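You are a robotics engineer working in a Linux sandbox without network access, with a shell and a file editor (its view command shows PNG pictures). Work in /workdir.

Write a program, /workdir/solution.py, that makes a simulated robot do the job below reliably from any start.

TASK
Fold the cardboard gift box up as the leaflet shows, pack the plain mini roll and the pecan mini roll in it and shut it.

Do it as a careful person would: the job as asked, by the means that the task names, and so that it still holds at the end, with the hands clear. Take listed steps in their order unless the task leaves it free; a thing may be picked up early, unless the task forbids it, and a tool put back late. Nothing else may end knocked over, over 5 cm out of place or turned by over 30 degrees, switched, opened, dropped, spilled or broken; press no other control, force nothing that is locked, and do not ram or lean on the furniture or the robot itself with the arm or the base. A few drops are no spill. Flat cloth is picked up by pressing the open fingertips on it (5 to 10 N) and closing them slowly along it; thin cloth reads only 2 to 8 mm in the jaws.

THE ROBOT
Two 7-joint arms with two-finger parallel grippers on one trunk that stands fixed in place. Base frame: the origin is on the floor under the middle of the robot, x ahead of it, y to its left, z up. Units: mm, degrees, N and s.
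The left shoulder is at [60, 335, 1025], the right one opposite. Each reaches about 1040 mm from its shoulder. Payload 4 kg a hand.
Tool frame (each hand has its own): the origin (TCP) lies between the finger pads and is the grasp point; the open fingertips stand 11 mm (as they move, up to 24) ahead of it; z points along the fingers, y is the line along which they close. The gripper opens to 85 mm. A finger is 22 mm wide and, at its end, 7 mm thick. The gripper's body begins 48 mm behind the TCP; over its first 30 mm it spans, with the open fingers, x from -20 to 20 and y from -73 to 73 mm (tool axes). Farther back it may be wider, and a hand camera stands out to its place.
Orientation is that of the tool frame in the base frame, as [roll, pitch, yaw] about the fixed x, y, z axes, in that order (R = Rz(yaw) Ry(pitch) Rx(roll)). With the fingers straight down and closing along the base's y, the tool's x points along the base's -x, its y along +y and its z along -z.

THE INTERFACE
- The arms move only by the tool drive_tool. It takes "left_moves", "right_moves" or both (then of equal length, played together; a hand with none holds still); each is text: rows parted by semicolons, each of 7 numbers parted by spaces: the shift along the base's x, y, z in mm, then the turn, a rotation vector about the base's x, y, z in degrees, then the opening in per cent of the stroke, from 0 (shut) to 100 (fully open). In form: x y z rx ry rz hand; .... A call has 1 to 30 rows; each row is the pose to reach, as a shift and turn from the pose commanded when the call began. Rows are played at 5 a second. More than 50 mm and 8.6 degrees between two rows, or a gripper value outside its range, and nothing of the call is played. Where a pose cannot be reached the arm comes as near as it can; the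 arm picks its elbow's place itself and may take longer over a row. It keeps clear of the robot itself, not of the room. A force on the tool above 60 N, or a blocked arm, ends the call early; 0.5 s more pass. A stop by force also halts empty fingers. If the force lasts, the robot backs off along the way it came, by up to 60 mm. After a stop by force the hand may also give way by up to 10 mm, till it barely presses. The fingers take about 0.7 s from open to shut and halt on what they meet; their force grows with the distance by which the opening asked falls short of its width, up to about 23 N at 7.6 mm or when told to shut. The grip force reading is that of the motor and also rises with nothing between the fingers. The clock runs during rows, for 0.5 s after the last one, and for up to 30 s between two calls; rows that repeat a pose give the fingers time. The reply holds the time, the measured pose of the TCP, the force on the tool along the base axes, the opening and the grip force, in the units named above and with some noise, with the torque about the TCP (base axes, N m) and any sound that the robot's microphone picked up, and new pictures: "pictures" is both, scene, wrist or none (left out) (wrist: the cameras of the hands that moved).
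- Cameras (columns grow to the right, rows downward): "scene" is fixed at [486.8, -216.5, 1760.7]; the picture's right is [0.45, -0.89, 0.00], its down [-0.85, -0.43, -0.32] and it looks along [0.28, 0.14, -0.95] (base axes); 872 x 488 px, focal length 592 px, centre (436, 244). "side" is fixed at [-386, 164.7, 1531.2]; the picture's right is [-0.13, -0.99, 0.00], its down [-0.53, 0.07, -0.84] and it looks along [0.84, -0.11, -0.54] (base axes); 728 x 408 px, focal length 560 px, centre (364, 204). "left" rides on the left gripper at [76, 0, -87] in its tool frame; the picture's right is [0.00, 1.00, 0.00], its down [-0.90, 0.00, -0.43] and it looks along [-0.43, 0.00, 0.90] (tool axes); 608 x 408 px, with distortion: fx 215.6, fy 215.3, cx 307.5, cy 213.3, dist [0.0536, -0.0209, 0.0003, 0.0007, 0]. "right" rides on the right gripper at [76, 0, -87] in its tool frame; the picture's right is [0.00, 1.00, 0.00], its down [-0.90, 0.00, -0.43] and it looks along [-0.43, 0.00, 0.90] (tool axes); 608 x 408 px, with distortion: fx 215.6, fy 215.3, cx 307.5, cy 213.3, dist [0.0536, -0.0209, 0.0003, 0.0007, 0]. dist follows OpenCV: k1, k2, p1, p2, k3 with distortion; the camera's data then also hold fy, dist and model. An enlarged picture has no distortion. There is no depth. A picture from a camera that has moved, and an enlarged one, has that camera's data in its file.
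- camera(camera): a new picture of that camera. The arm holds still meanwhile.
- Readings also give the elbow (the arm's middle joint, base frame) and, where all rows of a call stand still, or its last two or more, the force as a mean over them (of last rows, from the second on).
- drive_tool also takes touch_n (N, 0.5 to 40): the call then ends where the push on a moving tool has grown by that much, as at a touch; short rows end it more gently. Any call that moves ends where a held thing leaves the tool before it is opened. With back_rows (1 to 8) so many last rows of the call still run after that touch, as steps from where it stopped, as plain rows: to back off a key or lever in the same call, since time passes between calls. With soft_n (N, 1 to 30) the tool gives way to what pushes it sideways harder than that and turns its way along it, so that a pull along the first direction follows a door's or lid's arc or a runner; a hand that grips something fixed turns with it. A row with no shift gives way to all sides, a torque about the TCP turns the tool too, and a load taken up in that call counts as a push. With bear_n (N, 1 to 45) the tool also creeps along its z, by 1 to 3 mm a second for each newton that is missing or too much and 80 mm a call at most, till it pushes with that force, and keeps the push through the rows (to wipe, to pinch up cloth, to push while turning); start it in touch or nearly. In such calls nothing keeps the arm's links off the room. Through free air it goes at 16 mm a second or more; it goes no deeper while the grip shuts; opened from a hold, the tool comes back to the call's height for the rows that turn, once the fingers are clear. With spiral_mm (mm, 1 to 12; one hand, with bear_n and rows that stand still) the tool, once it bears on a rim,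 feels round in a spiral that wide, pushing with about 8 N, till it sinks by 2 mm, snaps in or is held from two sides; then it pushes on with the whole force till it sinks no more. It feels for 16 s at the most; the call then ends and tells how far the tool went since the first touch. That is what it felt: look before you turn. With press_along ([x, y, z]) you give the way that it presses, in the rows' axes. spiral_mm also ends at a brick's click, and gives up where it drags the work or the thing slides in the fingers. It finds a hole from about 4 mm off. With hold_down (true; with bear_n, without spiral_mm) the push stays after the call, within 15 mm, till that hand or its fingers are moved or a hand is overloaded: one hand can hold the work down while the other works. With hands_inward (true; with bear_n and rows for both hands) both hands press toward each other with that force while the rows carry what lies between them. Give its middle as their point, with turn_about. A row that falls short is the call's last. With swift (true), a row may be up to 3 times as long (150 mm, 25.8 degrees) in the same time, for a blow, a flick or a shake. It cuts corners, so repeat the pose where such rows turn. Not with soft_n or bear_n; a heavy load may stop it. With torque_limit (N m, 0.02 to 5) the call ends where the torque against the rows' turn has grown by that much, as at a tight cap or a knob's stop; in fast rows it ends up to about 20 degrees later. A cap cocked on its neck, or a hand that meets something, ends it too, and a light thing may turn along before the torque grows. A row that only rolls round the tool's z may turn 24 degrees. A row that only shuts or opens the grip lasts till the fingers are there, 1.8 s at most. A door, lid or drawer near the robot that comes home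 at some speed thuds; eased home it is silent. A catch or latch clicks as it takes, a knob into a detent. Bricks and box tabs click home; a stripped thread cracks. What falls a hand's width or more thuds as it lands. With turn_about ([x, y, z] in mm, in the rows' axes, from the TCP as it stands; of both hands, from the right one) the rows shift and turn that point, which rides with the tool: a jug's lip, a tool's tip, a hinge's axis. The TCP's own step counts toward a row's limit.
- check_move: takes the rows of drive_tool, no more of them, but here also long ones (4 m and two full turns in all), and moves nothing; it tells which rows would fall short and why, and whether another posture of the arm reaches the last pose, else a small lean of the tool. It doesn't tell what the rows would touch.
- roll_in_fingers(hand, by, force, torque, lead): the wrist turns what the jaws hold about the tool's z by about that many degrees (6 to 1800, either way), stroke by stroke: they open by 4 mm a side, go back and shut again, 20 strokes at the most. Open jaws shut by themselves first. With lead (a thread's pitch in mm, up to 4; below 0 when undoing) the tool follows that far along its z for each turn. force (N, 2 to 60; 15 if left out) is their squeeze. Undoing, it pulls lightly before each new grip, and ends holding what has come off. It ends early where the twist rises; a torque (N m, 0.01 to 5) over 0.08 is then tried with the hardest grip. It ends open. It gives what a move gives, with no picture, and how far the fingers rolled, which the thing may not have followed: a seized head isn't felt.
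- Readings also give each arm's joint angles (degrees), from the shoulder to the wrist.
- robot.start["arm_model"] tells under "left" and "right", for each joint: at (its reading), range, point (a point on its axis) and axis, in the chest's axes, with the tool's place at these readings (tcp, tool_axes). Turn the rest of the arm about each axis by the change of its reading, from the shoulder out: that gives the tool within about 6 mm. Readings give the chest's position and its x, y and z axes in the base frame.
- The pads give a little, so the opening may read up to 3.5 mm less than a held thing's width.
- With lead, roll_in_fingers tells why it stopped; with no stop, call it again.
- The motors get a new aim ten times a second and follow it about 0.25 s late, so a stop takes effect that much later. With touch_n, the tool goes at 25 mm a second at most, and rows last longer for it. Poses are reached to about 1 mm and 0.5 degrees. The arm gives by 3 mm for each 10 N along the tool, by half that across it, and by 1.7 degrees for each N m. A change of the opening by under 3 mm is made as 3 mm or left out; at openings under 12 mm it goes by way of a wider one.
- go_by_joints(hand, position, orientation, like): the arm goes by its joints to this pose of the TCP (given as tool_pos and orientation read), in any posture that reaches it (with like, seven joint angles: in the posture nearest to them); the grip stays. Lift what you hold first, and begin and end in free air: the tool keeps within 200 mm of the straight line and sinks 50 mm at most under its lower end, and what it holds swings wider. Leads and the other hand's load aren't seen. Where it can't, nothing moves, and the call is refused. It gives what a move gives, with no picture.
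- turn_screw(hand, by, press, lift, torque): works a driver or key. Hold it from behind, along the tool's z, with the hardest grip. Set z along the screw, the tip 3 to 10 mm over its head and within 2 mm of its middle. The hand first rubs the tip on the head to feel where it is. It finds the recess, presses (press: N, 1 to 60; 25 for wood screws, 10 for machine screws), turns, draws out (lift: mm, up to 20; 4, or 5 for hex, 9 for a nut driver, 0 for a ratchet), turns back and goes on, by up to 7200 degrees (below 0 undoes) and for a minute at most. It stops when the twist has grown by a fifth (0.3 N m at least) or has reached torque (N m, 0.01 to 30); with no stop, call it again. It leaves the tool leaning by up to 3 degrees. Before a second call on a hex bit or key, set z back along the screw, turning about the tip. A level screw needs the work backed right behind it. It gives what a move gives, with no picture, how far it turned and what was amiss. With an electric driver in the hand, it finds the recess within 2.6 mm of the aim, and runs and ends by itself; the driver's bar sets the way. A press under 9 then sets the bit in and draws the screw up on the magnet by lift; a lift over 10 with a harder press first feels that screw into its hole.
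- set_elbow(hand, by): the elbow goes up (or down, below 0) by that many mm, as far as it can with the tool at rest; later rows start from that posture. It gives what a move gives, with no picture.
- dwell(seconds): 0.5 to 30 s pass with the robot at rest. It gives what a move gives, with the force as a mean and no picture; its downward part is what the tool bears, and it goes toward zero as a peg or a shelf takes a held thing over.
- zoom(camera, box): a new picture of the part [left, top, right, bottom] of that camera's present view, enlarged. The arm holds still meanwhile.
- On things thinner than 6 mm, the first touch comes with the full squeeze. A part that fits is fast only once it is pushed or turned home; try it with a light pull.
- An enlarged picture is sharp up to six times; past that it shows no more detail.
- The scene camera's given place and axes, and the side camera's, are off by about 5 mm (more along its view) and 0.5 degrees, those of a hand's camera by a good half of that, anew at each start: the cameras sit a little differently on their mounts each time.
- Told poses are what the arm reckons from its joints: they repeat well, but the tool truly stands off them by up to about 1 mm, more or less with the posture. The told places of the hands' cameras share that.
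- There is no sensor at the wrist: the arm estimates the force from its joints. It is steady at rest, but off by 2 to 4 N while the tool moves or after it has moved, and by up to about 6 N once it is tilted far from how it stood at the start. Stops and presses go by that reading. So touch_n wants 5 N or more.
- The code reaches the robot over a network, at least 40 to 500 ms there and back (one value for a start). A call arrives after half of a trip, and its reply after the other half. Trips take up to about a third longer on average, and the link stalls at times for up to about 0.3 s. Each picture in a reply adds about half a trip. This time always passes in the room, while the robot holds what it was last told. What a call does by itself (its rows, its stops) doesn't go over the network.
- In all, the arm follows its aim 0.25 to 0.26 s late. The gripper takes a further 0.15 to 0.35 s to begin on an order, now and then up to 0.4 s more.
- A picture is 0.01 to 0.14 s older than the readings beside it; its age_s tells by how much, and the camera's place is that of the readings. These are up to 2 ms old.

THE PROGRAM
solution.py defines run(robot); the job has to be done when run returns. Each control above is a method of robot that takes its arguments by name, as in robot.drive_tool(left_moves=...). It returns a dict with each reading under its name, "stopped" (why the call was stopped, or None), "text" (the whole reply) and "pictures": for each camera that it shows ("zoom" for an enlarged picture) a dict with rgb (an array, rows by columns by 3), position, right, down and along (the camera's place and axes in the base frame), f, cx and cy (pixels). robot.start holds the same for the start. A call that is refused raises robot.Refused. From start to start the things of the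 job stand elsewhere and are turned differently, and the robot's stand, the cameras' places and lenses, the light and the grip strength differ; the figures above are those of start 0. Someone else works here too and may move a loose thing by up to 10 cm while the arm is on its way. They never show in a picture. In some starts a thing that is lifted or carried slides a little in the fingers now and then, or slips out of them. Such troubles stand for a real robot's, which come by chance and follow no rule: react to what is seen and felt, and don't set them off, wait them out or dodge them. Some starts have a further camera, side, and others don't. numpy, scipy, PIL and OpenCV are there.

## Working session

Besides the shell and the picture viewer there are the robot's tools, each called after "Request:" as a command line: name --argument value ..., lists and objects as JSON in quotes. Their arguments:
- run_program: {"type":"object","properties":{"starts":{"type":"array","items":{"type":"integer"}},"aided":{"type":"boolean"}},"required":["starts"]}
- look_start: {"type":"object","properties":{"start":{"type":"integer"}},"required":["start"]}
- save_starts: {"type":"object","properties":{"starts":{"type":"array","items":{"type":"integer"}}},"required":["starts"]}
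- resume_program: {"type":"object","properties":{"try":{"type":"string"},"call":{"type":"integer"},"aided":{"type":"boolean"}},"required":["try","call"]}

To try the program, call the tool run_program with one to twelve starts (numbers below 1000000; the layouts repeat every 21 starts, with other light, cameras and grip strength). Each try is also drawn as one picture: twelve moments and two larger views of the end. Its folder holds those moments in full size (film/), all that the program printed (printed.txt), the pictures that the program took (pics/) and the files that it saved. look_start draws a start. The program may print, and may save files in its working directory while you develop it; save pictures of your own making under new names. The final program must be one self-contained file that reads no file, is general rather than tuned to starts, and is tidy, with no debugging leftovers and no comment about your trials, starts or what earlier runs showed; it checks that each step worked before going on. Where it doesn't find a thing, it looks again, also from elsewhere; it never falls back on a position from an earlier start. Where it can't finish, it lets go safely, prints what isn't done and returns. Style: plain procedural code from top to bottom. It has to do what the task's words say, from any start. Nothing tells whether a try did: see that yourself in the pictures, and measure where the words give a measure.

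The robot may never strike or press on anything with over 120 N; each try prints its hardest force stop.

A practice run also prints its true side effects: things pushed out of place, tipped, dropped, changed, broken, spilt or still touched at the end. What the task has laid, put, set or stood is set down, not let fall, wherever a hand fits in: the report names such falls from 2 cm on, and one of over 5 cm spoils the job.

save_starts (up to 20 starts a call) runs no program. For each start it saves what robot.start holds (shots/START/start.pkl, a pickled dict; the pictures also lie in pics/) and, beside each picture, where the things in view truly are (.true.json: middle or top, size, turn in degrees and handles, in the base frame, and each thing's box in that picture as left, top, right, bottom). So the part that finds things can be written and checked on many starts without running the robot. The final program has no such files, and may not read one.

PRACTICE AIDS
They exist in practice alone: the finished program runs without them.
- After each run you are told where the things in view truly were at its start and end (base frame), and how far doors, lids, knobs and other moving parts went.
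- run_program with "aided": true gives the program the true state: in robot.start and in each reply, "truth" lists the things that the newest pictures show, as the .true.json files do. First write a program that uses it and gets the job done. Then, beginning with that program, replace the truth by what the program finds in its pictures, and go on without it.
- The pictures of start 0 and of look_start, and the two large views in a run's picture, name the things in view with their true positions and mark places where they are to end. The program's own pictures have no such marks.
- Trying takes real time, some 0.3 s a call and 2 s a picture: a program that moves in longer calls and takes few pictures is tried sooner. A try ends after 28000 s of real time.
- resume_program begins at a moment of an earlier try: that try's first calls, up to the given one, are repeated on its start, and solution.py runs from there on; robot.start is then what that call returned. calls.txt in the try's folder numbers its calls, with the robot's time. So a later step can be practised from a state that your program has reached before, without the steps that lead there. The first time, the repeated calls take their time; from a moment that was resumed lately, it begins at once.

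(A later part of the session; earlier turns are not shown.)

```bash
cd /workdir; cat lib/f_ops.py
```

```text
# ---------------------------------------------------------------- folding
# Folded card springs back by about two fifths, so each panel is bent past its place and kept there a while.

def jaws(outer, inner, z):
    """Fingers down, with the faces of their pads at two places along the box and their tips at a height."""
    return aim((0, (outer + inner) / 2, z + tip(inner - outer)), -Z, Y), inner - outer


def placed(pose, strokes):
    return [[(pose @ part, opening) for part, opening in stroke] for stroke in strokes]


def raise_side(side):
    """Lift a side off the table by its edge with one pad, and bend it over."""
    name, s, length, peak = side + " side", SIDES[side], 49.3, 156

    def pad_at(reach, height, opening=70):
        pose = shift(s * (84 + reach), 0, height) @ turn(Y, 3.5 * s) @ aim((0, 0, 0), -Z, s * X)
        return pose @ shift(0, -opening / 2, -tip(opening)), opening

    def pad_on(angle, opening=70, back=0):
        cos, sin = np.cos(np.radians(angle)), np.sin(np.radians(angle))
        radius = length if angle < 90 else length - 11
        below = np.interp(angle, [30, 60, 80], [4, 8, 11]) if angle < 90 else 0
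        return pad_at(radius * cos + 1.5 * sin - 1 + back, 1.5 + radius * sin - 1.5 * cos - below, opening)

    start = fold(name)
    hand, (down, up, upright, over, away) = prepare([[
        [pad_at(length + 7, 6), pad_at(length + 7, -1.5), pad_at(length, -1.5)] if start < 25
        else [pad_at(length + 7, 8),
              pad_at(length * np.cos(np.radians(start)), length * np.sin(np.radians(start)) - 10)],
        [pad_on(angle) for angle in np.linspace(np.clip(start, 50, 75), 75, 4)],
        [pad_on(angle) for angle in (87, 95, 102)],
        [pad_on(104, opening) for opening in np.linspace(65, 15, 11)]
        + [pad_on(angle, 15) for angle in np.linspace(110, peak, 6)],
        [pad_on(angle, 15) for angle in np.linspace(peak, 100, 4)] + [pad_at(1, length + 8, 15)]]],
        holds([(-45 * s, 0, CARD), (-25 * s, 45, CARD), (-25 * s, -45, CARD)]), 28, [(145 * s, 15), (145 * s, -15)])
    box, anchor = state["box"], measured(OTHER[hand])[:2, 3]
    inward = -s * box[:3, 0]
    for rise in (32, 24) if start < 8 else (24,) if start < 25 else ():
        play(hand, down[:1])
        work(hand, *[pose for pose, _ in down[1:]], step=4)
        move(hand, *[shift(z=z) @ state["aim"][hand] for z in [0, 0, 0, 0, 0, 2, *range(4, rise, 3)]],
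             bear_n=15, press_along=inward.tolist())
        state["aim"][hand] = shift(*(4 * inward)) @ state["aim"][hand]
    if start >= 25:
        play(hand, down)
    for stroke in (up, upright, over):
        state["box"] = shift(*(measured(OTHER[hand])[:2, 3] - anchor)) @ box
        play(hand, stroke)
        if stroke is not over:
            state["aim"][hand] = measured(hand)
    call("dwell", seconds=5)
    play(hand, away)
    state["folds"].update({name: 87, name.replace("side", "front ear"): -12, name.replace("side", "back ear"): -12})


def fold_ear(side, end):
    """Pinch an ear and turn it in."""
    s, e = SIDES[side], 1 if end == "back" else -1
    crease = np.array([84 * s, 58.2 * e, 0])

    def on_ear(angle, opening=0, outward=0):
        return turn(Z * s * e, angle, crease) @ pinch_at(crease + (outward * s, 36 * e, 33), X), opening

    hand, (close, over, back) = prepare([[
        [on_ear(0, *step) for step in np.linspace((56, 14), (12, 1), 7)] + [on_ear(0, 12)],
        [on_ear(angle) for angle in np.linspace(0, 150, 20)],
        [on_ear(angle) for angle in np.linspace(150, 88, 9)] + [on_ear(88, 24)] * 3]],
        holds([(0, -130 * e, CARD), (-30 * s, -20 * e, CARD)]), 20, [(0, -130 * e)])
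    play(hand, close)
    pinch(hand, "the ear")
    play(hand, over)
    call("dwell", seconds=4)
    play(hand, back)
    state["folds"]["%s %s ear" % (side, end)] = 88


# The two long strips: the way they lie, and how far their last crease and their edge are from the base.
STRIPS = {"front wall": (np.eye(4), 55.6, 101.9), "back wall": (HALF_TURN, 162.1, 204.3)}
STRIP_FOOT = np.array([0, -61.6, CARD / 2])


def start_strip(wall):
    """Take the tray by its other end and tip it, so that the table bends a strip up far enough to get under it."""
    side, _, length = STRIPS[wall]
    places = (-48, 48) if wall == "front wall" else (0, -35, 35)
    ways = [placed(side, [[(pinch_at((x, 58, 22), Y), 34)],
                          [(turn(X, angle, STRIP_FOOT * [1, 1, 0]) @ pinch_at((x, 58, 22), Y), 0)
                           for angle in np.linspace(0, 50, 10)]]) for x in places]
    ground = [tuple(carry(side, (x, -55 - length, 0))[:2]) for x in (-40, 40)]
    hand, (down, tipping) = prepare(ways, ground=ground)
    play(hand, down)
    pinch(hand, "the tray")
    play(hand, tipping)
    call("dwell", seconds=4)
    play(hand, tipping[::-1] + down * 3)
    state["folds"][wall] = 20


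def stand_up(wall, depth):
    """Strokes that push a strip upright with one pad and pinch it, so far below its edge."""
    side, _, length = STRIPS[wall]

    def behind_edge(angle, back=0, opening=42):
        y, z = -60.6 - back - length * np.cos(np.radians(angle)), length * np.sin(np.radians(angle))
        pose, opening = jaws(y, y + opening, z - np.interp(angle, (20, 40, 70, 89), (15, 22, 22, 15)))
        return turn(X, np.interp(angle, (20, 70), (30, 0)), np.array([0, y, z])) @ pose, opening

    start = fold(wall)
    return placed(side, [
        [behind_edge(start, 28, 64)] + [behind_edge(*step) for step in np.linspace((start, 0, 60), (89, 0, 42), 12)],
        [jaws(-63.1, -63.1 + gap, length - below) for gap, below in np.linspace((38, 16), (15, 24), 4)]
        + [jaws(-63.1, -48.1, length - below) for below in np.linspace(24, depth, 4)]
        + [(jaws(-61.6, -61.6, length - depth)[0], 15)]])


def crease_end(wall, low, tilt):
    """Stand a strip up, pinch its last panel and bend that in by swinging the strip out under it."""
    side, radius, length = STRIPS[wall]
    hinge = STRIP_FOOT + radius * Z

    def pinched(angle, lean, opening=0):
        way = carry(turn(X, 90 - angle, STRIP_FOOT), hinge) - hinge
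        return shift(*way) @ turn(X, -lean, hinge) @ jaws(-61.6, -61.6, length - 28)[0], opening

    way = stand_up(wall, 28) + placed(side, [
        [pinched(*step) for step in np.linspace((90, 0), (low, tilt), 14)],
        [pinched(*step) for step in np.linspace((low, tilt), (44, tilt - 20), 5)] + [pinched(44, tilt - 20, 48)] * 3
        + [(pinched(44, tilt - 20)[0] @ shift(z=-34), 48)]])
    points = [(0, 48, CARD), (0, 55, CARD)] if wall == "front wall" else [(x, -22, CARD) for x in (0, -40, 40)]
    presses = holds(points, {}, {wall: 95}) if wall == "back wall" else holds(points)
    hand, (up, close, over, back) = prepare([placed(shift(x), way) for x in (-25, 25)], presses, 28)
    play(hand, up, close)
    pinch(hand, "the " + wall)
    play(hand, over)
    call("dwell", seconds=4)
    play(hand, back)
    state["folds"].update({wall: 44, "inner wall" if wall == "front wall" else "flap": tilt + 24})


def seat_tabs(hand, top):
    """With one hand's jaws on the rolled-over wall and the other pressing on its top, push till both tabs click."""
    clamp, clicks = state["aim"][hand], state["clicks"]
    withdraw(OTHER[hand])
    for _ in range(5):
        move(hand, *[measured(hand)] * 3, shift(z=6) @ clamp, opening=13)
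        if press_on(OTHER[hand], top, 28):
            pinch(hand, "the front wall")
            move(hand, shift(z=-20) @ clamp, step=1.3, may_stop=True)
            call("dwell", seconds=2)
            move(hand, measured(hand))
        if state["clicks"] >= clicks + 2:
            return grip(hand, 30)
        state["holder"] = None
        work(OTHER[hand], hover(top))
        pinch(hand, "the front wall")
    raise Trouble("the tabs do not click home")


def lock_front():
    """Roll the inner wall over the ears between the jaws, and seat its tabs in the base."""
    def on_face(front, top, inner, radius, outer=None):
        folds = {"front wall": front, "wall top": top, "inner wall": inner}
        point = carry(panel_pose("inner wall", folds), (0, -117.2 - radius, 0))
        face = point[1] + 1 - 3.5 * (1 + np.clip((180 - front - top - inner) / 20, -1, 1))
        return jaws(face - 48 if outer is None else outer, face, point[2])

    def from_outside(front, lean, back=0):
        _, y, z = carry(panel_pose("front wall", {"front wall": front}), (0, -98, 0)) - back * Y
        return turn(X, lean, np.array([0, y, z])) @ jaws(y, y + 42, z)[0], 42

    start = fold("front wall")
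    if fold("wall top") + fold("inner wall") < 75:
        way = [[on_face(start - 14, 0, 44, 33)] + [on_face(front, 3, 50, 33) for front in np.linspace(start, 90, 6)],
               [on_face(90, *step) for step in np.linspace((5, 60, 33), (11, 95, 36), 5)]]
    else:
        way = [[from_outside(start, 40, 26)] + [from_outside(front, 40) for front in np.linspace(start, 90, 6)],
               [from_outside(90, lean) for lean in np.linspace(40, 0, 6)]]
    way += [[on_face(90, *step) for step in np.linspace((12, 103, 37, -72), (13, 135, 42, -63), 7)],
            [jaws(-63, -63 + gap, z) for gap, z in np.linspace((24, 17), (14, 15), 4)]
            + [(jaws(-57, -57, 15)[0], 0)] * 4]
    tops = holds([(x, -57, 55) for x in (-55, 55)], ROLLED_OVER, azimuths=(0, 25, 155, 180, 205, 335), rolls=(90, 270))
    hand, way, (top,) = prepare([placed(shift(x), way) for x in (40, -40)], holds([(0, 48, CARD), (0, 55, CARD)]), 30,
                                then=[(tops, -1)])
    play(hand, *way)
    state["folds"].update(ROLLED_OVER)
    try:
        seat_tabs(hand, top)
    except Trouble:
        state["folds"].update({"front wall": 50, "wall top": 36, "inner wall": 68})
        raise


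def fold_wing(side):
    """One hand stands the lid up and clamps it while the other pushes a wing in."""
    s = SIDES[side]

    def pushing(angle, lean, clear=0):
        cos, sin = np.cos(np.radians(angle)), np.sin(np.radians(angle))
        normal, pose = np.array([s * sin, cos, 0]), turn(X, lean[1]) @ turn(Y, s * lean[0]) @ aim((0, 0, 0), -Z, Y)
        clear += CARD / 2 + abs(normal @ pose[:3, :2]) @ (PAD / 2, 7)
        radius = np.interp(angle, (0, 90, 170), (38, 31, 28))
        point = np.array([79.5 * s, 61.7, 120]) + radius * np.array([s * cos, -sin, 0]) + clear * normal
        return shift(*point) @ pose @ shift(z=-tip(0))

    pushes = [np.array([pushing(0, lean, 14 + lean[1] / 2)]
                       + [pushing(angle, lean) for angle in np.linspace(0, 175, 14)]) @ roll
              for lean in ((30, 0), (45, 0), (25, 25), (40, 25), (15, 10)) for roll in (np.eye(4), HALF_TURN)]
    ways = [leaning(stand_up("back wall", 59), lean) for lean in (0, -15 * s)]
    for way in ways:
        easing = [turn(X, -angle, STRIP_FOOT * [1, -1, 1]) @ way[-1][-1][0] for angle in np.linspace(0, 34, 6)]
        way.append([(pose, 0) for pose in easing] + [(easing[-1], 44)] * 3 + [(easing[-1] @ shift(z=-74), 44)])
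    presses = holds([(x, -22, CARD) for x in (0, 40 * s)], {}, {"back wall": 95})
    hand, (up, close, back), push = prepare(ways, presses, 24, then=[(pushes, 1)])
    play(hand, up, close)
    pinch(hand, "the lid")
    nudge(hand, -2 * Z)
    state["folds"]["back wall"] = 90
    withdraw(OTHER[hand])
    travel(OTHER[hand], state["box"] @ hover(push[0]), 0)
    state["busy"].add(OTHER[hand])
    work(OTHER[hand], *push[:7])
    work(OTHER[hand], *push[7:])
    nudge(OTHER[hand], np.clip(given(hand) - given(OTHER[hand]), -8, 8) * (1, 1, 0), step=4)
    call("dwell", seconds=5)
    work(OTHER[hand], *push[:6:-1])
    state["folds"][side + " wing"] = 96
    withdraw(OTHER[hand])
    play(hand, back)
    state["folds"]["back wall"] = 44


def shut_lid():
    """With the jaws astride the lid's edge, push the lid over, tuck its flap in and press it home."""
    def on_card(panel, radius, back, slope, flap=0):
        pose = panel_pose(panel, {"back wall": back, "lid": 180 - back - slope, "flap": flap})
        return carry(pose, (0, PANELS[panel][1][1] + radius, 0))

    def behind(back, slope, lean, opening, off=0):
        angle = np.radians(min(slope, 90 + lean))
        point = on_card("lid", 113, back, slope) + (0, off + 15 * np.cos(angle), -15 * np.sin(angle))
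        return turn(X, -lean, point) @ jaws(point[1] - opening, point[1], point[2])[0], opening

    def on_flap(back, slope, flap, opening):
        _, y, z = on_card("flap", 26, back, slope, flap)
        return jaws(y, y + opening, z)

    def on_lid(back, slope, front, lean=0):
        hinge = on_card("lid", 0, back, slope)
        point = np.array([0, front + 64, hinge[2] + (hinge[1] - front - 64) * np.tan(np.radians(slope))])
        return turn(X, -lean, point) @ jaws(front, *point[1:])[0], 64

    start, bent = fold("back wall"), fold("lid")
    way = [[behind(start, 180 - start - bent, 20, 66, 24)]
           + [behind(*step, 20, 62) for step in np.linspace((start, 180 - start - bent), (86, 84), 9)],
           [behind(*step, 62) for step in np.linspace((88, 78, 20), (90, 48, 24), 6)] + [behind(90, 48, 24, 38)] * 3,
           [behind(90, *step, 38) for step in np.linspace((47, 18), (42, 0), 4)],
           [on_flap(*step) for step in np.linspace((88, 39, 62, 42), (85, 34, 72, 64), 6)],
           [on_flap(*step, 64) for step in np.linspace((83, 32, 76), (83, 23, 109), 9)],
           [on_lid(*step) for step in np.linspace((83, 21, -41.5), (85, 15, -45), 3)],
           [on_lid(*step) for step in np.linspace((85, 12, -50, 0), (90, -2.3, -60, 7), 6)]]
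    corners = [[shift(x * s, -63, 52) @ turn(X, 22) @ turn(Y, s * aside) @ aim((-7 * s, -3, tip(0)), -Z, X) @ roll]
               for s in (-1, 1) for x in (40, 50) for aside in (30, 42) for roll in (np.eye(4), HALF_TURN)]
    hand, way = prepare([placed(shift(x), way) for x in (30, -30)], corners, 24)
    unloaded = force(hand)
    for stroke in way:
        for first in range(0, len(stroke), 3):
            play(hand, stroke[first:first + 3])
            if np.linalg.norm(force(hand) - unloaded) > 26:
                raise Trouble("the lid sticks")
    call("dwell", seconds=4)
    home = given(hand)[2] < 5
    state["folds"].update({"back wall": 90, "lid": 90 if home else 70, "flap": 90})
    if not home:
        raise Trouble("the lid does not go home")
    nudge(hand, 15 * Z)
```

```bash
cd /workdir; cat lib/a_base.py lib/h_main.py
```

```text
import itertools
import re
from collections import Counter
from contextlib import suppress

import cv2
import numpy as np
from scipy.optimize import least_squares
from scipy.spatial import cKDTree
from scipy.spatial.transform import Rotation

HANDS = ("left", "right")
OTHER = {"left": "right", "right": "left"}
X, Y, Z = np.eye(3)
TABLE = 740.0

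# What is known of the robot and the room while the job runs.
state = {}


class Trouble(Exception):
    """A step cannot be carried out."""


# ---------------------------------------------------------------- poses (4 x 4 matrices)

def unit(vector):
    vector = np.asarray(vector, float)
    return vector / np.linalg.norm(vector)


def shift(x=0.0, y=0.0, z=0.0):
    pose = np.eye(4)
    pose[:3, 3] = x, y, z
    return pose


def turn(axis, degrees, about=(0, 0, 0)):
    pose = np.eye(4)
    pose[:3, :3] = cv2.Rodrigues(unit(axis) * np.radians(degrees))[0]
    pose[:3, 3] = about - pose[:3, :3] @ about
    return pose


def aim(point, along, across):
    """The pose at a point whose z runs along one direction and whose y runs across."""
    along = unit(along)
    across = unit(across - along * np.dot(across, along))
    pose = shift(*point)
    pose[:3, :3] = np.column_stack([np.cross(across, along), across, along])
    return pose


def carry(pose, points):
    """Points taken along by a pose, or by each of several."""
    origin = pose[..., :3, 3] if pose.ndim == 2 else pose[..., None, :3, 3]
    return np.asarray(points, float) @ np.swapaxes(pose[..., :3, :3], -1, -2) + origin


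def flat_pose(x, y, yaw):
    """The pose, or poses, of something that lies on the table."""
    x, y, yaw = np.broadcast_arrays(x, y, np.radians(yaw))
    pose = np.tile(shift(z=TABLE), (*x.shape, 1, 1))
    pose[..., 0, 0], pose[..., 0, 1], pose[..., 0, 3] = np.cos(yaw), -np.sin(yaw), x
    pose[..., 1, 0], pose[..., 1, 1], pose[..., 1, 3] = np.sin(yaw), np.cos(yaw), y
    return pose


def yaw_of(pose):
    return np.degrees(np.arctan2(pose[..., 1, 0], pose[..., 0, 0]))


def place_of(pose):
    return np.array([*pose[:2, 3], yaw_of(pose)])


def wrapped(degrees):
    return (degrees + 180) % 360 - 180


def turn_between(first, second):
    """The rotation vector, in degrees, that takes one pose to another."""
    return np.degrees(Rotation.from_matrix(second[:3, :3] @ first[:3, :3].T).as_rotvec())


def between(first, second, step=45.0, swing=8.0):
    """Poses on the straight way from one pose to another, without the first."""
    way, spin = second[:3, 3] - first[:3, 3], turn_between(first, second)
    count = int(max(1, np.ceil(np.linalg.norm(way) / step), np.ceil(np.linalg.norm(spin) / swing)))
    parts = np.arange(1, count + 1)[:, None] / count
    poses = np.tile(first, (count, 1, 1))
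    poses[:, :3, 3] += parts * way
    poses[:, :3, :3] = Rotation.from_rotvec(parts * np.radians(spin)).as_matrix() @ first[:3, :3]
    return list(poses)


# ---------------------------------------------------------------- the arms

UPPER_ARM, FOREARM, WRIST_TO_TCP = 420.8, 314.4, 309.5
SHOULDER = {"left": np.array([60.0, 335, 1025]), "right": np.array([60.0, -335, 1025])}
REACH = 724.0
STROKE = 85.0
PAD = 22.0
HALF_TURN = turn(Z, 180)
IMPOSSIBLE = 10.0

# Balls (x, y, z, radius in the tool frame) that cover a hand; the first six ride with the fingers.
HAND_BALLS = np.array([
    [0, 4, 8, 13], [0, -4, 8, 13], [0, 9, -20, 17], [0, -9, -20, 17], [0, 40, -56, 24], [0, -40, -56, 24],
    [0, 0, -62, 28], [0, 0, -98, 44], [0, 0, -138, 46], [0, 0, -180, 48], [0, 0, -225, 48],
    [0, 0, -270, 50], [0, 0, -310, 56], [79, 0, -97, 30], [45, 0, -118, 24], [63, 24, -152, 38],
    [63, -24, -152, 38], [-50, 0, -102, 24]], float)
BALL_TRAVEL = np.array([.5, -.5, .5, -.5, .17, -.17] + [0] * 12)
RADII = np.concatenate([HAND_BALLS[:, 3], [70] * 4, [85], [75] * 5])


def tip(opening):
    """How far the fingertips stand ahead of the TCP."""
    return float(np.interp(opening, [0, 20, 40, 60, 70, 85], [24.3, 23.9, 22.0, 18.3, 15.8, 11.0]))


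def resting(hand, swing=12, radius=276):
    """A pose with the fingers down, swung outward about the shoulder and so far from it."""
    return shift(*SHOULDER[hand]) @ turn(Z * SHOULDER[hand][1], swing) @ aim((radius, 0, 35), -Z, -Y)


def posture(hand, poses):
    """With the elbow up: wrist, elbow, the wrist's distance, and the elbow's and wrist's angles."""
    wrist = poses[..., :3, 3] - WRIST_TO_TCP * poses[..., :3, 2]
    way = wrist - SHOULDER[hand]
    distance = np.linalg.norm(way, axis=-1, keepdims=True)
    way = way / distance
    span = np.clip(distance, 150, UPPER_ARM + FOREARM - 1)
    ahead = (UPPER_ARM ** 2 - FOREARM ** 2 + span ** 2) / (2 * span)
    side = np.cross(Z, way)
    side /= np.linalg.norm(side, axis=-1, keepdims=True)
    upper = ahead * way + np.sqrt(UPPER_ARM ** 2 - ahead ** 2) * np.cross(way, side)
    lower = (span * way - upper) / FOREARM
    local = np.stack([np.cross(side, lower), side, lower], -2) @ poses[..., :3, :3]
    angles = np.degrees([np.arccos(np.clip((upper * lower).sum(-1) / UPPER_ARM, -1, 1)),
                         np.arctan2(local[..., 1, 2], local[..., 0, 2]),
                         np.arccos(np.clip(local[..., 2, 2], -1, 1)),
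                         np.arctan2(-local[..., 2, 1], local[..., 2, 0])])
    return wrist, SHOULDER[hand] + upper, distance[..., 0], angles


def balls(hand, poses, opening=0.0, elbow=None):
    """For each pose, the centres of the balls that cover the whole arm."""
    wrist, raised = posture(hand, poses)[:2]
    wrist, elbow = wrist[..., None, :], (raised if elbow is None else elbow)[..., None, :]
    parts = np.arange(1, 6)[:, None] / 5
    return np.concatenate([carry(poses, HAND_BALLS[:, :3] + np.multiply.outer(opening, np.outer(BALL_TRAVEL, Y))),
                           wrist + parts * (elbow - wrist), elbow + parts * (SHOULDER[hand] - elbow)], -2)


def arm_gap(first, second):
    """The least room between each of the first balls' runs (last axes: pose, ball) and all the second."""
    radii = np.resize(RADII[:second.shape[-2]], second.size // 3)
    second = second.reshape(-1, 3)
    squares = (first ** 2).sum(-1)[..., None] + (second ** 2).sum(1) - 2 * first @ second.T
    return ((np.sqrt(np.maximum(squares, 0)) - radii).min(-1) - RADII[:first.shape[-2]]).min((-1, -2))


def block_gap(centres, block, radii=RADII):
    """The least room between each run of balls and a block, given as its pose and its two corners."""
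    pose, low, high = block
    local = (centres - pose[:3, 3]) @ pose[:3, :3]
    outside = np.maximum(np.maximum(low - local, local - high), 0)
    return (np.linalg.norm(outside, axis=-1) - radii).min((-1, -2))


def shortfall(spare):
    """The cost of a margin: nothing from 1 up, 10 and more once it is used up."""
    return np.where(spare >= 0, 3 * np.maximum(1 - spare, 0) ** 2, IMPOSSIBLE - spare)


def joint_strain(hand, runs, reach=REACH):
    """How near to its limits an arm comes in each run of poses."""
    distance, (elbow, twist, bend, roll) = posture(hand, runs)[2:]
    twist, roll = (abs(np.unwrap(angle, period=360)).max(-1) for angle in (twist, roll))
    return sum(map(shortfall, [(reach - distance.max(-1)) / 25, (140 - elbow.max(-1)) / 15, (150 - twist) / 30,
                               (116 - bend.max(-1)) / 12, (bend.min(-1) - 12) / 15, (174 - roll) / 20]))


def strain(hand, runs, opening=0.0, blocks=None, reach=REACH):
    """How badly an arm manages each run of poses in the room: below 1 with ease, from 10 on not at all."""
    runs = np.asarray(runs)
    centres = balls(hand, runs, opening)
    gap = np.min([block_gap(centres, block) for block in blocks or state["blocks"].values()], 0)
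    height = (centres[..., 4:, 2] - RADII[4:]).min((-1, -2)) - TABLE
    return joint_strain(hand, runs, reach) + shortfall((gap - 10) / 30) + shortfall(height / 8)


# ---------------------------------------------------------------- driving

def call(control, **arguments):
    reply = getattr(state["robot"], control)(**arguments)
    state["reply"].update(reply)
    state["clicks"] += sum(line.count("click") for line in reply["text"].splitlines() if line.startswith("heard"))
    return reply


def measured(hand):
    pose = shift(*state["reply"][hand + "_tool_pos"])
    pose[:3, :3] = Rotation.from_euler("xyz", state["reply"][hand + "_orientation"], degrees=True).as_matrix()
    return pose


def given(hand):
    """How far a hand has given way to its load."""
    return (measured(hand) - state["aim"][hand])[:3, 3]


def force(hand):
    return np.array(state["reply"][hand + "_contact_force"])


def width(hand):
    return state["reply"][hand + "_grip_width"]


def move(hand, *poses, opening=None, step=45.0, swing=8.0, may_stop=False, **options):
    """Take a hand through poses, with one opening (mm) or one for each pose."""
    goals = list(zip(poses, np.broadcast_to(state["opening"][hand] if opening is None else opening, len(poses))))
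    while goals:
        start, rows = state["aim"][hand], []
        for (last, _), (pose, gap) in zip([(start, None), *goals], goals):
            rows += [(part, gap) for part in between(last, pose, step, swing)]
        numbers = [(*(pose - start)[:3, 3], *turn_between(start, pose), gap / STROKE * 100) for pose, gap in rows[:30]]
        text = ";".join(" ".join("%.2f" % n for n in row) for row in numbers)
        reply = call("drive_tool", pictures="none", **{hand + "_moves": text}, **options)
        stopped, short = reply["stopped"], "out of reach" in reply["text"]
        state["aim"][hand], state["opening"][hand] = rows[:30][-1]
        if stopped or short or "bear_n" in options:
            state["aim"][hand] = measured(hand)
        if stopped and state["holder"] == OTHER[hand]:
            press_again(OTHER[hand])
        brushed = re.match(r"stopped in row (\d+).*left the tool", stopped or "")
        if short or stopped and not (brushed or may_stop):
            raise Trouble("a move ended early: %s" % (stopped or "out of reach"))
        if stopped and may_stop:
            return
        goals = rows[int(brushed[1]):] or rows[-1:] if brushed else rows[30:]


def press_again(hand):
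    """A stop takes the load off both hands: put it back on the one that was holding the work."""
    wanted, state["aim"][hand] = state["aim"][hand], measured(hand)
    if np.linalg.norm((wanted - state["aim"][hand])[:3, 3]) > 3:
        move(hand, wanted, step=5)


def grip(hand, opening):
    """Open or shut the fingers where the hand stands."""
    move(hand, *[state["aim"][hand]] * 3, opening=opening)


def nudge(hand, way, **options):
    move(hand, shift(*way) @ state["aim"][hand], **options)


def swing_over(hand, first, second):
    """Poses from one to another, rolled the way round that the wrist allows."""
    axis = np.cross(first[:3, 2], second[:3, 2]) + 1e-9 * X
    tilt = np.degrees(np.arccos(np.clip(first[:3, 2] @ second[:3, 2], -1, 1)))
    roll = yaw_of(np.linalg.inv(turn(axis, tilt) @ first) @ second)
    _, twist, bend, spin = posture(hand, np.array([first, second]))[3]
    change = spin[1] - spin[0] + (twist[1] - twist[0]) * np.cos(np.radians(bend.mean()))
    roll += 360 * np.round((change - roll) / 360)
    way = second[:3, 3] - first[:3, 3]
    count = int(max(1, np.ceil(np.linalg.norm(way) / 42), np.ceil(np.hypot(tilt, roll) / 7.8)))
    poses = [turn(axis, tilt * k / count) @ first @ turn(Z, roll * k / count) for k in range(1, count + 1)]
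    for k, pose in enumerate(poses, 1):
        pose[:3, 3] = first[:3, 3] + way * k / count
    return poses


def route(hand, goal, opening):
    """The best way through free air to a pose, and its cost."""
    start = state["aim"][hand]
    other = balls(OTHER[hand], state["aim"][OTHER[hand]], state["opening"][OTHER[hand]])
    blocks = obstacles()
    ends = balls(hand, np.array([start, goal]), opening)
    room = min(25.0, arm_gap(ends, other) / 2 - 3)
    floor = strain(hand, [[start], [goal]], opening, blocks).max()
    toward_shoulder = unit((SHOULDER[hand] - (start + goal)[:3, 3] / 2) * [1, 1, 0])
    sideways = np.cross(Z, toward_shoulder)
    best = (np.inf, None)
    for rise, back, aside in itertools.product((0, 70, 160, 260), (0, 100, 200), (0, 120, -120)):
        detour = rise * Z + back * toward_shoulder + aside * sideways
        if np.linalg.norm(detour) / 200 > best[0]:
            continue
        stops = [start, shift(*detour) @ start, shift(*detour) @ goal, goal] if detour.any() else [start, goal]
        poses = [pose for leg in zip(stops, stops[1:]) for pose in swing_over(hand, *leg)]
        cost = np.linalg.norm(detour) / 200 + max(0, strain(hand, poses, opening, blocks) - floor)
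        cost += shortfall((arm_gap(balls(hand, np.array(poses), opening), other) - room) / 50)
        if hand in state["loads"]:
            load = carry(np.array(poses) @ state["loads"][hand], ROLL_CORE)
            cost += shortfall((min(block_gap(load, block, 21) for block in blocks) - 4) / 12)
        best = min(best, (cost, poses), key=lambda entry: entry[0])
    return best


def travel(hand, goal, opening=None):
    """Go through free air to a pose, and keep the elbow up."""
    opening = state["opening"][hand] if opening is None else opening
    for _ in range(3):
        raise_elbow(hand)
        state["aim"][hand] = measured(hand)
        if abs(state["aim"][hand] - goal).max() < 1 and np.linalg.norm(turn_between(state["aim"][hand], goal)) < 1:
            return grip(hand, opening)
        cost, poses = route(hand, goal, max(opening, state["opening"][hand]))
        if cost >= 3 and OTHER[hand] not in state["busy"]:
            state["busy"].add(hand)
            park(OTHER[hand])
            state["busy"].discard(hand)
            cost, poses = route(hand, goal, max(opening, state["opening"][hand]))
        if cost >= IMPOSSIBLE:
            break
        try:
            for first in range(0, len(poses), 10):
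                move(hand, *poses[first:first + 10], opening=opening)
                raise_elbow(hand)
        except Trouble:
            if "at its end" in state["reply"]["text"]:
                unwind(hand)
            continue
        state["aim"][hand] = measured(hand)
        return
    raise Trouble("no free way for the %s hand" % hand)


def raise_elbow(hand):
    lack = posture(hand, measured(hand))[1][2] - state["reply"][hand + "_elbow"][2]
    if lack > 8:
        call("set_elbow", hand=hand, by=float(lack))


def unwind(hand):
    """Free an arm whose joints have run to an end, by taking it to a plain posture before its shoulder."""
    with suppress(state["robot"].Refused):
        call("go_by_joints", hand=hand, position=resting(hand, 0, 340)[:3, 3].tolist(), orientation=[180, 0, 0],
             like=[0, 5, 0, 99, 0, 76, 0])


def park(hand):
    """Take a hand out of the way, and turn its wrist back there if it has flipped over."""
    if np.linalg.norm((state["aim"][hand] - state["rest"][hand])[:3, 3]) > 5:
        travel(hand, state["rest"][hand])
        if state["reply"][hand + "_joint angles"][5] < 0:
            unwind(hand)
            travel(hand, state["rest"][hand])


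# ---------------------------------------------------------------- the job

def steps_left():
    """What the carton, as it was last seen, still needs, in the leaflet's order: words, a function, its arguments."""
    steps = [(fold(side + " side") > 70, "raise the %s side" % side, raise_side, side) for side in SIDES]
    steps += [(fold("%s %s ear" % (side, end)) > 65, "turn in the %s %s ear" % (side, end), fold_ear, side, end)
              for end in ("front", "back") for side in SIDES]
    steps += [(fold("front wall") > 12, "raise the front wall", start_strip, "front wall"),
              (fold("wall top") + fold("inner wall") > 30, "bend the inner wall", crease_end, "front wall", 20, 20),
              (locked(state["folds"]), "lock the front wall", lock_front),
              (fold("back wall") + fold("lid") > 12, "raise the back wall", start_strip, "back wall")]
    steps += [(fold(side + " wing") > (70 if fold("flap") > 40 else 90), "fold in the %s wing" % side, fold_wing, side)
              for side in SIDES]
    steps += [(fold("flap") > 40, "fold in the flap", crease_end, "back wall", 22, 35)]
    steps += [(name in state["packed"], "pack the %s roll" % name, pack_roll, name) for name in BANDS]
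    steps += [("board" not in state, "put the serving board back", return_board),
              (min(map(fold, LID)) > 72 and fold("back wall") + fold("lid") > 168, "shut the lid", shut_lid)]
    return [step for done, *step in steps if not done]


def back_off():
    """After a step has gone wrong, open the fingers where they stand and draw them back."""
    for hand in sorted(state["busy"], key=lambda hand: hand == state["holder"]):
        state["aim"][hand] = measured(hand)
        with suppress(Trouble):
            if hand != state["holder"]:
                grip(hand, np.clip(width(hand) + 12, 0 if hand in state["loads"] else 60, STROKE))
            state["loads"].pop(hand, None)
            nudge(hand, -30 * state["aim"][hand][:3, 2], step=10)


def begin(robot):
    state.clear()
    state.update(robot=robot, reply=dict(robot.start), clicks=0, busy=set(), holder=None, loads={}, setbacks=Counter(),
                 lenses={}, whites={}, blocks=dict(MAST), folds={}, packed={}, lane=NO_LANE)
    state["aim"] = {hand: measured(hand) for hand in HANDS}
    state["rest"] = {hand: resting(hand) for hand in HANDS}
    state["opening"] = {hand: min(STROKE, width(hand)) for hand in HANDS}


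def fold_and_pack():
    """Take the first step that is still needed and look at what came of it, until none is left."""
    attempts = Counter()
    while steps_left():
        words, step, *arguments = steps_left()[0]
        attempts[words] += 1
        if attempts[words] > 4:
            raise Trouble("the hands cannot " + words)
        state["choice"] = None
        try:
            step(*arguments)
            state["setbacks"].clear()
        except Trouble as trouble:
            print("Could not %s: %s." % (words, trouble))
            state["setbacks"][state["choice"]] += 1
            back_off()
        inspect()


def run(robot):
    begin(robot)
    try:
        survey()
        fold_and_pack()
    except (Trouble, robot.Refused) as trouble:
        print("Giving up: %s. Not done: %s." % (trouble, "; ".join(step[0] for step in steps_left())))
        with suppress(robot.Refused):
            back_off()
    with suppress(Trouble, robot.Refused):
        let_go()
```

```bash
cd /workdir; cat lib/x_dev.py; ls runs | tail -20; for d in runs/10[1-4]_start1{27,45}; do echo $d; cat $d/log.txt | cut -c1-260| tail -40; done
```

```text
# ---------------------------------------------------------------- development aids
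import builtins
np.set_printoptions(precision=1, suppress=True, linewidth=200)
LOG = open('log.txt', 'w')
def print(*a): builtins.print(*a, file=LOG, flush=True)
SHORT = {'left side':'LS','right side':'RS','left front ear':'LFE','right front ear':'RFE','left back ear':'LBE','right back ear':'RBE','front wall':'FW','wall top':'WT','inner wall':'IW','back wall':'BW','lid':'LID','flap':'FL','left wing':'LW','right wing':'RW'}
def truth():
    return {t['name'].replace('cardboard gift box','').replace('lid ','').strip():t for t in state['reply'].get('truth') or []}
def tfolds():
    return {n:t['now'] for n,t in truth().items() if 'now' in t}
def tbox():
    T=truth(); M={'':(0,0),'back wall':(0,61.7),'front wall':(0,-61.6),'left side':(-84,0),'right side':(84,0)}
    A=[m for n,m in M.items() if n in T]; B=[T[n]['pivot' if n else 'centre'][:2] for n in M if n in T]
    A=np.array(A,float);B=np.array(B,float);A0=A-A.mean(0);B0=B-B.mean(0)
    a=np.degrees(np.arctan2((A0[:,0]*B0[:,1]-A0[:,1]*B0[:,0]).sum(),(A0*B0).sum())) if len(A)>2 else T['']['yaw']
    c=B.mean(0)-turn(Z,a)[:2,:2]@A.mean(0)
    return flat_pose(c[0],c[1],a)
def cheat():
    state['box']=tbox(); state['folds'].update(tfolds())
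def say(tag,*hands):
    r=state['reply']; B=state['box']; T=truth(); out=[tag,'#%d'%state['calls']]
    for h in hands:
        m=measured(h)
        out.append('| %s%s e%s F%s w%.1f'%(h[0],carry(np.linalg.inv(B),m[:3,3]).round(),B[:3,:3].T@(m-state['aim'][h])[:3,3],B[:3,:3].T@force(h),width(h)))
    if '' in T:
        t=T['']; out.append('| box%s y%d t%d'%(carry(np.linalg.inv(B),t['centre']).round(),(t['yaw']-yaw_of(B)+180)%360-180,t['tilt']))
    seen=state.setdefault('said',{})
    for n,a in tfolds().items():
        if abs(a-seen.get(n,0))>1.2: out.append('%s=%.0f'%(SHORT[n],a)); seen[n]=a
    print(*out)
_call=call
def call(control,**kw):
    r=_call(control,**kw); state['calls']+=1
    for l in r['text'].split('\n'):
        if l.startswith('heard') or 'out of reach' in l: print('   ',l[:200])
    if 'would meet' in r['text']:
        A,B=[balls(h,measured(h),width(h)) for h in HANDS]; D=np.linalg.norm(A[:,None]-B,axis=2)-RADII[:,None]-RADII
        print('    MEET',[(int(D.flat[k]),*map(int,np.unravel_index(k,D.shape))) for k in np.argsort(D,axis=None)[:4]],[round(posture(h,measured(h))[1][2]-r[h+'_elbow'][2]) for h in HANDS])
    if r.get('stopped'): print('    STOP',r['stopped'][:100])
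    return r
_begin=begin
def begin(robot,calls=0):
    _begin(robot); state['calls']=calls; state['record']=True; state['tag']='start'
    state['opening']={h:min(85,width(h)) if width(h)>3.5 else 0 for h in HANDS}
def shot(*cams):
    for c in cams: call('camera',camera=c)

import pickle
_as_view=as_view
def as_view(picture,camera):
    v=_as_view(picture,camera)
    if state.get('record'):
        r={k:x for k,x in state['reply'].items() if k not in('pictures','truth','text')}
        p={**picture,'rgb':cv2.imencode('.png',picture['rgb'])[1]}
        pickle.dump(dict(picture=p,camera=camera,reply=r,truth=truth(),box=state.get('box'),folds=dict(state['folds']),tag=state.get('tag'),lenses=dict(state['lenses']),loads=dict(state['loads'])),open('v%04d_%s.pkl'%(state['calls'],camera),'wb'))
    return v

def off(box):
    if '' not in truth(): return None
    t=tbox(); return np.r_[carry(np.linalg.inv(t),box[:3,3])[:2],wrapped(yaw_of(box)-yaw_of(t))]
def rolloff(name,r):
    t=truth().get(name+' mini roll')
    if not t: return None
    T=shift(z=t['centre'][2]-740)@flat_pose(*t['centre'][:2],t['yaw']); return np.r_[carry(np.linalg.inv(T),r[:3,3]),(yaw_of(r)-t['yaw']+90)%180-90,t['tilt']]
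def tagged(name,after):
    f=globals()[name]
    def g(*a):
        state['tag']=name; r=f(*a); after(r,*a); return r
    globals()[name]=g
def keep():
    pickle.dump({k:v for k,v in state.items() if k not in('robot','reply')},open('s%04d.pkl'%state['calls'],'wb'))
def seen(r):
    tf=tfolds()
    print('SEEN #%d'%state['calls'],place_of(state['box']).round(),off(state['box']),' '.join('%s %.0f/%.0f'%(SHORT[n],fold(n),tf.get(n,-99)) for n in SHORT if abs(fold(n)-tf.get(n,fold(n)))>4 or abs(fold(n)-state.setdefault('shown',{}).get(n,0))>6),
          *[(n,place_of(p).round()) for n,p in state['packed'].items()]); state['shown']=dict(state['folds']); keep()
    if steps_left(): print('==',steps_left()[0][0])
tagged('inspect',seen); tagged('survey',seen)
tagged('unwind',lambda r,h:print('UNWIND',h,state['reply'][h+'_joint angles']))
tagged('calibrate',lambda r:print('CAL',r,state['lenses']))
tagged('glance',lambda r,h:print('  glance',h[0],off(state['box'])))
tagged('find_roll',lambda r,n:print('  find',n,place_of(r).round(),r[2,3],rolloff(n,r)))
tagged('check_roll',lambda r,n,*a:print('  check',n,rolloff(n,r)))
_agreement=agreement
def agreement(*a):
    r=_agreement(*a)
    if r<.88: print('  agreement %.2f'%r,a[0]['camera'])
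    return r
def resume(robot,run,calls):
    """carry on from a saved state of an earlier try"""
    begin(robot,calls); aim_,op=state['aim'],state['opening']
    state.update(pickle.load(open('/workdir/runs/%s/s%04d.pkl'%(run,calls),'rb'))); state.update(aim=aim_,opening=op)

def tagged2(name,after):
    f=globals()[name]
    def g(*a,**k):
        r=f(*a,**k); after(r,*a); return r
    globals()[name]=g
_choose=choose
def choose(*a):
    p=_choose(*a)
    if state.get('arranging'): print('PLAN %.1f'%p['cost'],p['hand'],len(p['runs']),*([place_of(p['slide'][2][-1]).round(),'slide'] if p['slide'] else []))
    return p
_arrange=arrange
def arrange(*a,**k):
    state['arranging']=True
    try: return _arrange(*a,**k)
    finally: state['arranging']=False
_play=play
def play(hand,*strokes):
    for s in strokes: _play(hand,s); say('stroke',hand)
tagged2('press_on',lambda r,h,*a:say('press',h,OTHER[h]))
tagged2('seat_tabs',lambda r,h,*a:say('seated',h,OTHER[h]))
tagged2('squeeze',lambda r,h:print('   squeeze %.1f'%r,width(h)))
tagged2('band_offset',lambda r,v,n,roll:print('   crept',r,rolloff(n,roll@shift(r))))
tagged2('direct_grasp',lambda r,*a:print('DIRECT',r))
tagged2('bring_nearer',lambda r,n,roll,h,g,goal:print('NEARER',h,place_of(roll),np.array(g)))
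tagged2('drag_board',lambda r,b,w:print('BOARD',place_of(b),w))
tagged2('find_board',lambda r,*a:print('   board',place_of(r)))
tagged2('choose_rest',lambda r,h:print('REST',h,r[:3,3]))
098_start121
098_start122
098_start123
098_start124
098_start125
100_start126
100_start127
100_start128
100_start138
100_start139
100_start140
100_start141
100_start142
100_start143
100_start144
100_start145
100_start146
102_start139
103_start145
104_start127
runs/104_start127
  find plain [ 730. -224.  116.] 767.0 [0.7 0.2 0.  0.  0. ]
DIRECT ('right', (0, 0, 0))
PLAN 0.0 right 0
  check plain [ 0.4 -0.2  0.  -0.5  0. ]
  mv #567 1 [ 730.  -224.9  831.1] e [ 0.  -0.4  0.8] F [-0.9 -0.6 -0.6] w 57.9 g 0.1 [730.0, -224.0, 767.0] 0 [125.0, 42.0, 38.0]
  mv #569 3 [ 729.8 -224.8  830.9] e [-0.2 -0.3  0.6] F [-0.6 -0.3 -0.3] w 35.8 g 0.1 [730.0, -224.0, 767.0] 0 [125.0, 42.0, 38.0]
  mv #571 3 [ 729.8 -224.7  830.9] e [-0.2 -0.2  0.6] F [-0.7 -0.2 -0.4] w 35.8 g 0.0 [730.0, -224.0, 767.0] 0 [125.0, 42.0, 38.0]
  mv #573 1 [ 729.5 -224.5  803. ] e [-0.5  0.  -0.4] F [-0.7 -0.6  1.7] w 35.8 g 0.1 [730.0, -224.0, 767.0] 0 [125.0, 42.0, 38.0]
  mv #575 26 [ 730.6 -224.4  780.2] e [0.6 0.1 2.8] F [-0.8 -0.7  3.1] w 37.1 g 3.6 [728.0, -220.0, 767.0] 0 [125.0, 42.0, 38.0]
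   crept 4.5 [ 0.4 -0.1  0.   0.5  0. ]
  mv #578 1 [ 729.5 -225.1  787.2] e [-0.5 -0.6 -0.2] F [ 0.1  0.8 -0.7] w 36.8 g 2.3 [727.0, -220.0, 774.0] 0 [125.0, 42.0, 38.0]
   squeeze 2.4 36.8
  mv #583 1 [ 729.9 -224.9  846. ] e [-0.1 -0.4  0.6] F [-0.6 -0.4 -1.2] w 36.8 g 2.2 [728.0, -220.0, 833.0] 0 [125.0, 42.0, 38.0]
  mv #586 10 [541.3  46.4 849.4] e [-1.3  2.1  1.1] F [ 0.2  0.3 -1.3] w 36.8 g 1.8 [539.0, 48.0, 836.0] 0 [125.0, 42.0, 38.0]
  mv #588 2 [568.6 -31.1 848.3] e [-0.5  0.   0. ] F [-2.4 -0.3 -1.8] w 36.8 g 2.2 [565.0, -27.0, 836.0] 0 [125.0, 42.0, 38.0]
  glance r [-0.8 -0.3 -0.3]
   crept 0.5 [ 0.4 -0.5 -1.   0.4  0. ]
  mv #593 1 [531.1 -78.3 848.4] e [ 0.2 -0.5  0.1] F [-0.6 -0.5 -1.3] w 36.8 g 1.7 [527.0, -74.0, 835.0] 1 [125.0, 42.0, 38.0]
   squeeze 2.2 36.8
  mv #598 1 [531.2 -78.3 784.4] e [ 0.3 -0.5  0.1] F [-0.4  0.4 -1.8] w 36.8 g 2.1 [527.0, -74.0, 771.0] 0 [125.0, 42.0, 38.0]
  mv #600 1 [531.6 -78.2 776.4] e [ 0.7 -0.4  0.1] F [-0.9  0.  -1.9] w 36.8 g 2.4 [528.0, -74.0, 764.0] 0 [125.0, 42.0, 38.0]
  mv #602 3 [531.7 -77.9 777. ] e [ 0.8 -0.1  0.7] F [-0.9 -0.1 -1.1] w 42.9 g 0.1 [528.0, -74.0, 762.0] 0 [125.0, 42.0, 38.0]
  mv #604 1 [531.  -78.5 831.3] e [ 0.1 -0.7  0. ] F [-2.3 -0.5 -1.7] w 42.9 g 0.0 [528.0, -74.0, 762.0] 0 [125.0, 42.0, 38.0]
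  mv #606 1 [531.3 -78.  927.8] e [ 0.4 -0.2  0.4] F [-0.3  0.  -3.1] w 42.9 g 0.0 [528.0, -74.0, 762.0] 0 [125.0, 42.0, 38.0]
SEEN #613 [552. -49. 136.] [-1.4 -0.4 -0. ] WT 86/93 IW 94/86 ('plain', array([-0., 36.,  0.]))
== pack the pecan roll
runs/103_start145
  find plain [ 658. -273.   98.] 767.0 [0.1 0.5 0.  0.  0. ]
DIRECT ('right', (0, -30, 180))
PLAN 0.2 right 0
  check plain [ 1.  -0.1  0.   0.   0. ]
  mv #652 1 [ 660.1 -279.1  832.9] e [0.1 0.2 0.1] F [ 1.1 -1.7 -1.8] w 58.1 g 0.1 [659.0, -273.0, 767.0] 0 [125.0, 42.0, 38.0]
  mv #654 3 [ 660.  -279.5  832.6] e [-0.  -0.2 -0.2] F [ 1.2 -2.  -1.7] w 36.1 g 0.1 [659.0, -273.0, 767.0] 0 [125.0, 42.0, 38.0]
  mv #656 3 [ 660.  -279.5  832.6] e [-0.  -0.2 -0.2] F [ 1.  -2.  -1.7] w 36.1 g 0.1 [659.0, -273.0, 767.0] 0 [125.0, 42.0, 38.0]
  mv #658 1 [ 660.1 -279.5  805.2] e [ 0.1 -0.1 -0.7] F [ 1.7 -0.7 -0.9] w 36.1 g 0.2 [659.0, -273.0, 767.0] 0 [125.0, 42.0, 38.0]
  mv #660 26 [ 661.5 -279.7  786.2] e [ 1.5 -0.3  6.3] F [ 0.5  1.  10.7] w 37.6 g 7.0 [662.0, -272.0, 765.0] 3 [125.0, 42.0, 38.0]
   crept 1.0 [1.4 3.  2.  0.  2. ]
  mv #663 1 [ 660.  -279.1  789.5] e [-0.   0.3 -0.4] F [ 2.3 -1.3 -3.1] w 36.9 g 2.5 [661.0, -271.0, 774.0] 1 [125.0, 42.0, 38.0]
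   squeeze 2.4 36.9
  mv #668 1 [ 660.3 -279.3  848.1] e [0.3 0.1 0.2] F [ 1.9 -0.5 -3. ] w 36.9 g 2.7 [661.0, -271.0, 832.0] 1 [125.0, 42.0, 38.0]
  mv #670 10 [686.4 123.8 851.4] e [ 0.4 -1.3  0.6] F [ 2.4  0.  -0.7] w 36.9 g 3.1 [693.0, 128.0, 836.0] 1 [125.0, 42.0, 38.0]
  glance r [-0.3 -1.1  0.3]
   crept 0.5 [ 1.3  1.7  0.6 -0.5  1. ]
  mv #675 1 [642.1 167.8 850.1] e [-0.8  1.1 -0.7] F [ 3.  -0.7 -2.3] w 36.9 g 2.9 [648.0, 173.0, 834.0] 1 [125.0, 42.0, 38.0]
   squeeze 2.4 36.9
  mv #680 1 [641.8 168.  786.1] e [-1.1  1.3 -0.7] F [ 2.4 -1.7 -0.1] w 36.9 g 2.6 [648.0, 172.0, 770.0] 1 [125.0, 42.0, 38.0]
  mv #682 1 [642.  167.7 778. ] e [-0.9  1.  -0.8] F [ 2.9 -2.4  0.4] w 36.9 g 2.6 [648.0, 172.0, 762.0] 1 [125.0, 42.0, 38.0]
  mv #684 3 [642.5 167.7 778.8] e [-0.4  1.   0. ] F [ 2.5 -1.2  0.2] w 43.7 g 0.7 [648.0, 172.0, 761.0] 0 [125.0, 42.0, 38.0]
  mv #686 1 [641.8 168.6 832.5] e [-1.1  1.9 -1.3] F [ 2.8  0.2 -1.2] w 43.7 g 0.0 [648.0, 172.0, 761.0] 0 [125.0, 42.0, 38.0]
  mv #688 1 [641.4 167.7 928.8] e [-1.5  1.  -0.8] F [ 2.6 -0.8 -2. ] w 43.7 g 0.1 [648.0, 172.0, 761.0] 0 [125.0, 42.0, 38.0]
SEEN #694 [674. 148.  45.] [-0.7 -1.3  0.3] WT 86/91 IW 94/88 ('plain', array([-1., 36.,  1.]))
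== pack the pecan roll
```

```bash
cd /workdir; ls runs/100_start127 | head -20; grep -n "" runs/100_start127/calls.txt | sed -n 553,610p | cut -c1-200; echo; grep -n "" runs/100_start145/calls.txt | sed -n 636,700p | cut -c1-200
```

```text
calls.txt
film
film.png
pics
printed.txt
solution.py
553:553 1216.6 s drive_tool
554:554 1217.0 s camera
555:555 1222.9 s drive_tool
556:556 1225.8 s drive_tool
557:557 1227.0 s drive_tool
558:558 1227.3 s camera
559:559 1231.4 s drive_tool
560:560 1232.7 s drive_tool
561:561 1233.0 s camera
562:562 1237.9 s drive_tool
563:563 1239.4 s set_elbow
564:564 1240.8 s drive_tool
565:565 1241.1 s camera
566:566 1242.5 s drive_tool
567:567 1244.3 s drive_tool
568:568 1245.8 s drive_tool
569:569 1247.0 s drive_tool
570:570 1253.0 s drive_tool
571:571 1253.3 s camera
572:572 1254.9 s drive_tool
573:573 1256.3 s dwell
574:574 1257.7 s dwell
575:575 1259.1 s dwell
576:576 1260.7 s drive_tool
577:577 1264.3 s drive_tool
578:578 1265.6 s drive_tool
579:579 1265.9 s camera
580:580 1266.5 s camera
581:581 1267.4 s camera
582:582 1269.2 s drive_tool
583:583 1270.5 s dwell
584:584 1271.8 s dwell
585:585 1273.2 s dwell
586:586 1275.0 s drive_tool
587:587 1276.2 s drive_tool
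588:588 1278.7 s drive_tool
589:589 1280.3 s drive_tool
590:590 1281.7 s drive_tool
591:591 1284.9 s drive_tool
592:592 1286.5 s drive_tool
593:593 1286.9 s camera
594:594 1290.8 s drive_tool
595:595 1294.0 s drive_tool
596:596 1295.0 s drive_tool
597:597 1295.3 s camera
598:598 1301.2 s drive_tool
599:599 1304.1 s drive_tool
600:600 1305.2 s drive_tool
601:601 1305.5 s camera
602:602 1309.7 s drive_tool
603:603 1311.1 s drive_tool
604:604 1311.5 s camera
605:605 1315.8 s drive_tool
606:606 1317.5 s set_elbow
607:607 1319.1 s drive_tool
608:608 1319.4 s camera
609:609 1320.7 s drive_tool
610:610 1323.5 s drive_tool

636:636 1188.7 s drive_tool
637:637 1188.7 s camera
638:638 1198.9 s drive_tool
639:639 1200.9 s drive_tool
640:640 1200.9 s camera
641:641 1204.0 s drive_tool
642:642 1204.0 s camera
643:643 1214.1 s drive_tool
644:644 1215.2 s set_elbow
645:645 1215.2 s camera
646:646 1216.2 s drive_tool
647:647 1217.8 s drive_tool
648:648 1218.9 s drive_tool
649:649 1219.8 s drive_tool
650:650 1226.5 s drive_tool
651:651 1226.5 s camera
652:652 1227.7 s drive_tool
653:653 1228.8 s dwell
654:654 1229.8 s dwell
655:655 1230.9 s dwell
656:656 1231.8 s drive_tool
657:657 1233.4 s drive_tool
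658:658 1234.9 s drive_tool
659:659 1235.0 s camera
660:660 1236.0 s drive_tool
661:661 1237.6 s drive_tool
662:662 1238.7 s drive_tool
663:663 1239.5 s drive_tool
664:664 1245.2 s drive_tool
665:665 1245.3 s camera
666:666 1246.5 s drive_tool
667:667 1247.5 s dwell
668:668 1248.6 s dwell
669:669 1249.7 s dwell
670:670 1251.0 s drive_tool
671:671 1254.3 s drive_tool
672:672 1254.3 s camera
673:673 1254.5 s camera
674:674 1255.1 s camera
675:675 1257.2 s drive_tool
676:676 1258.3 s dwell
677:677 1259.3 s dwell
678:678 1260.4 s dwell
679:679 1261.9 s drive_tool
680:680 1262.8 s drive_tool
681:681 1264.2 s drive_tool
682:682 1265.5 s drive_tool
683:683 1266.8 s drive_tool
684:684 1270.1 s drive_tool
685:685 1271.8 s drive_tool
686:686 1271.8 s camera
687:687 1275.0 s drive_tool
688:688 1276.9 s drive_tool
689:689 1277.0 s camera
690:690 1281.8 s drive_tool
691:691 1283.8 s drive_tool
692:692 1283.8 s camera
693:693 1287.6 s drive_tool
694:694 1287.6 s camera
695:695 1292.5 s drive_tool
696:696 1295.9 s drive_tool
697:697 1297.6 s drive_tool
698:698 1297.7 s camera
699:699 1299.3 s drive_tool
700:700 1300.8 s drive_tool
```

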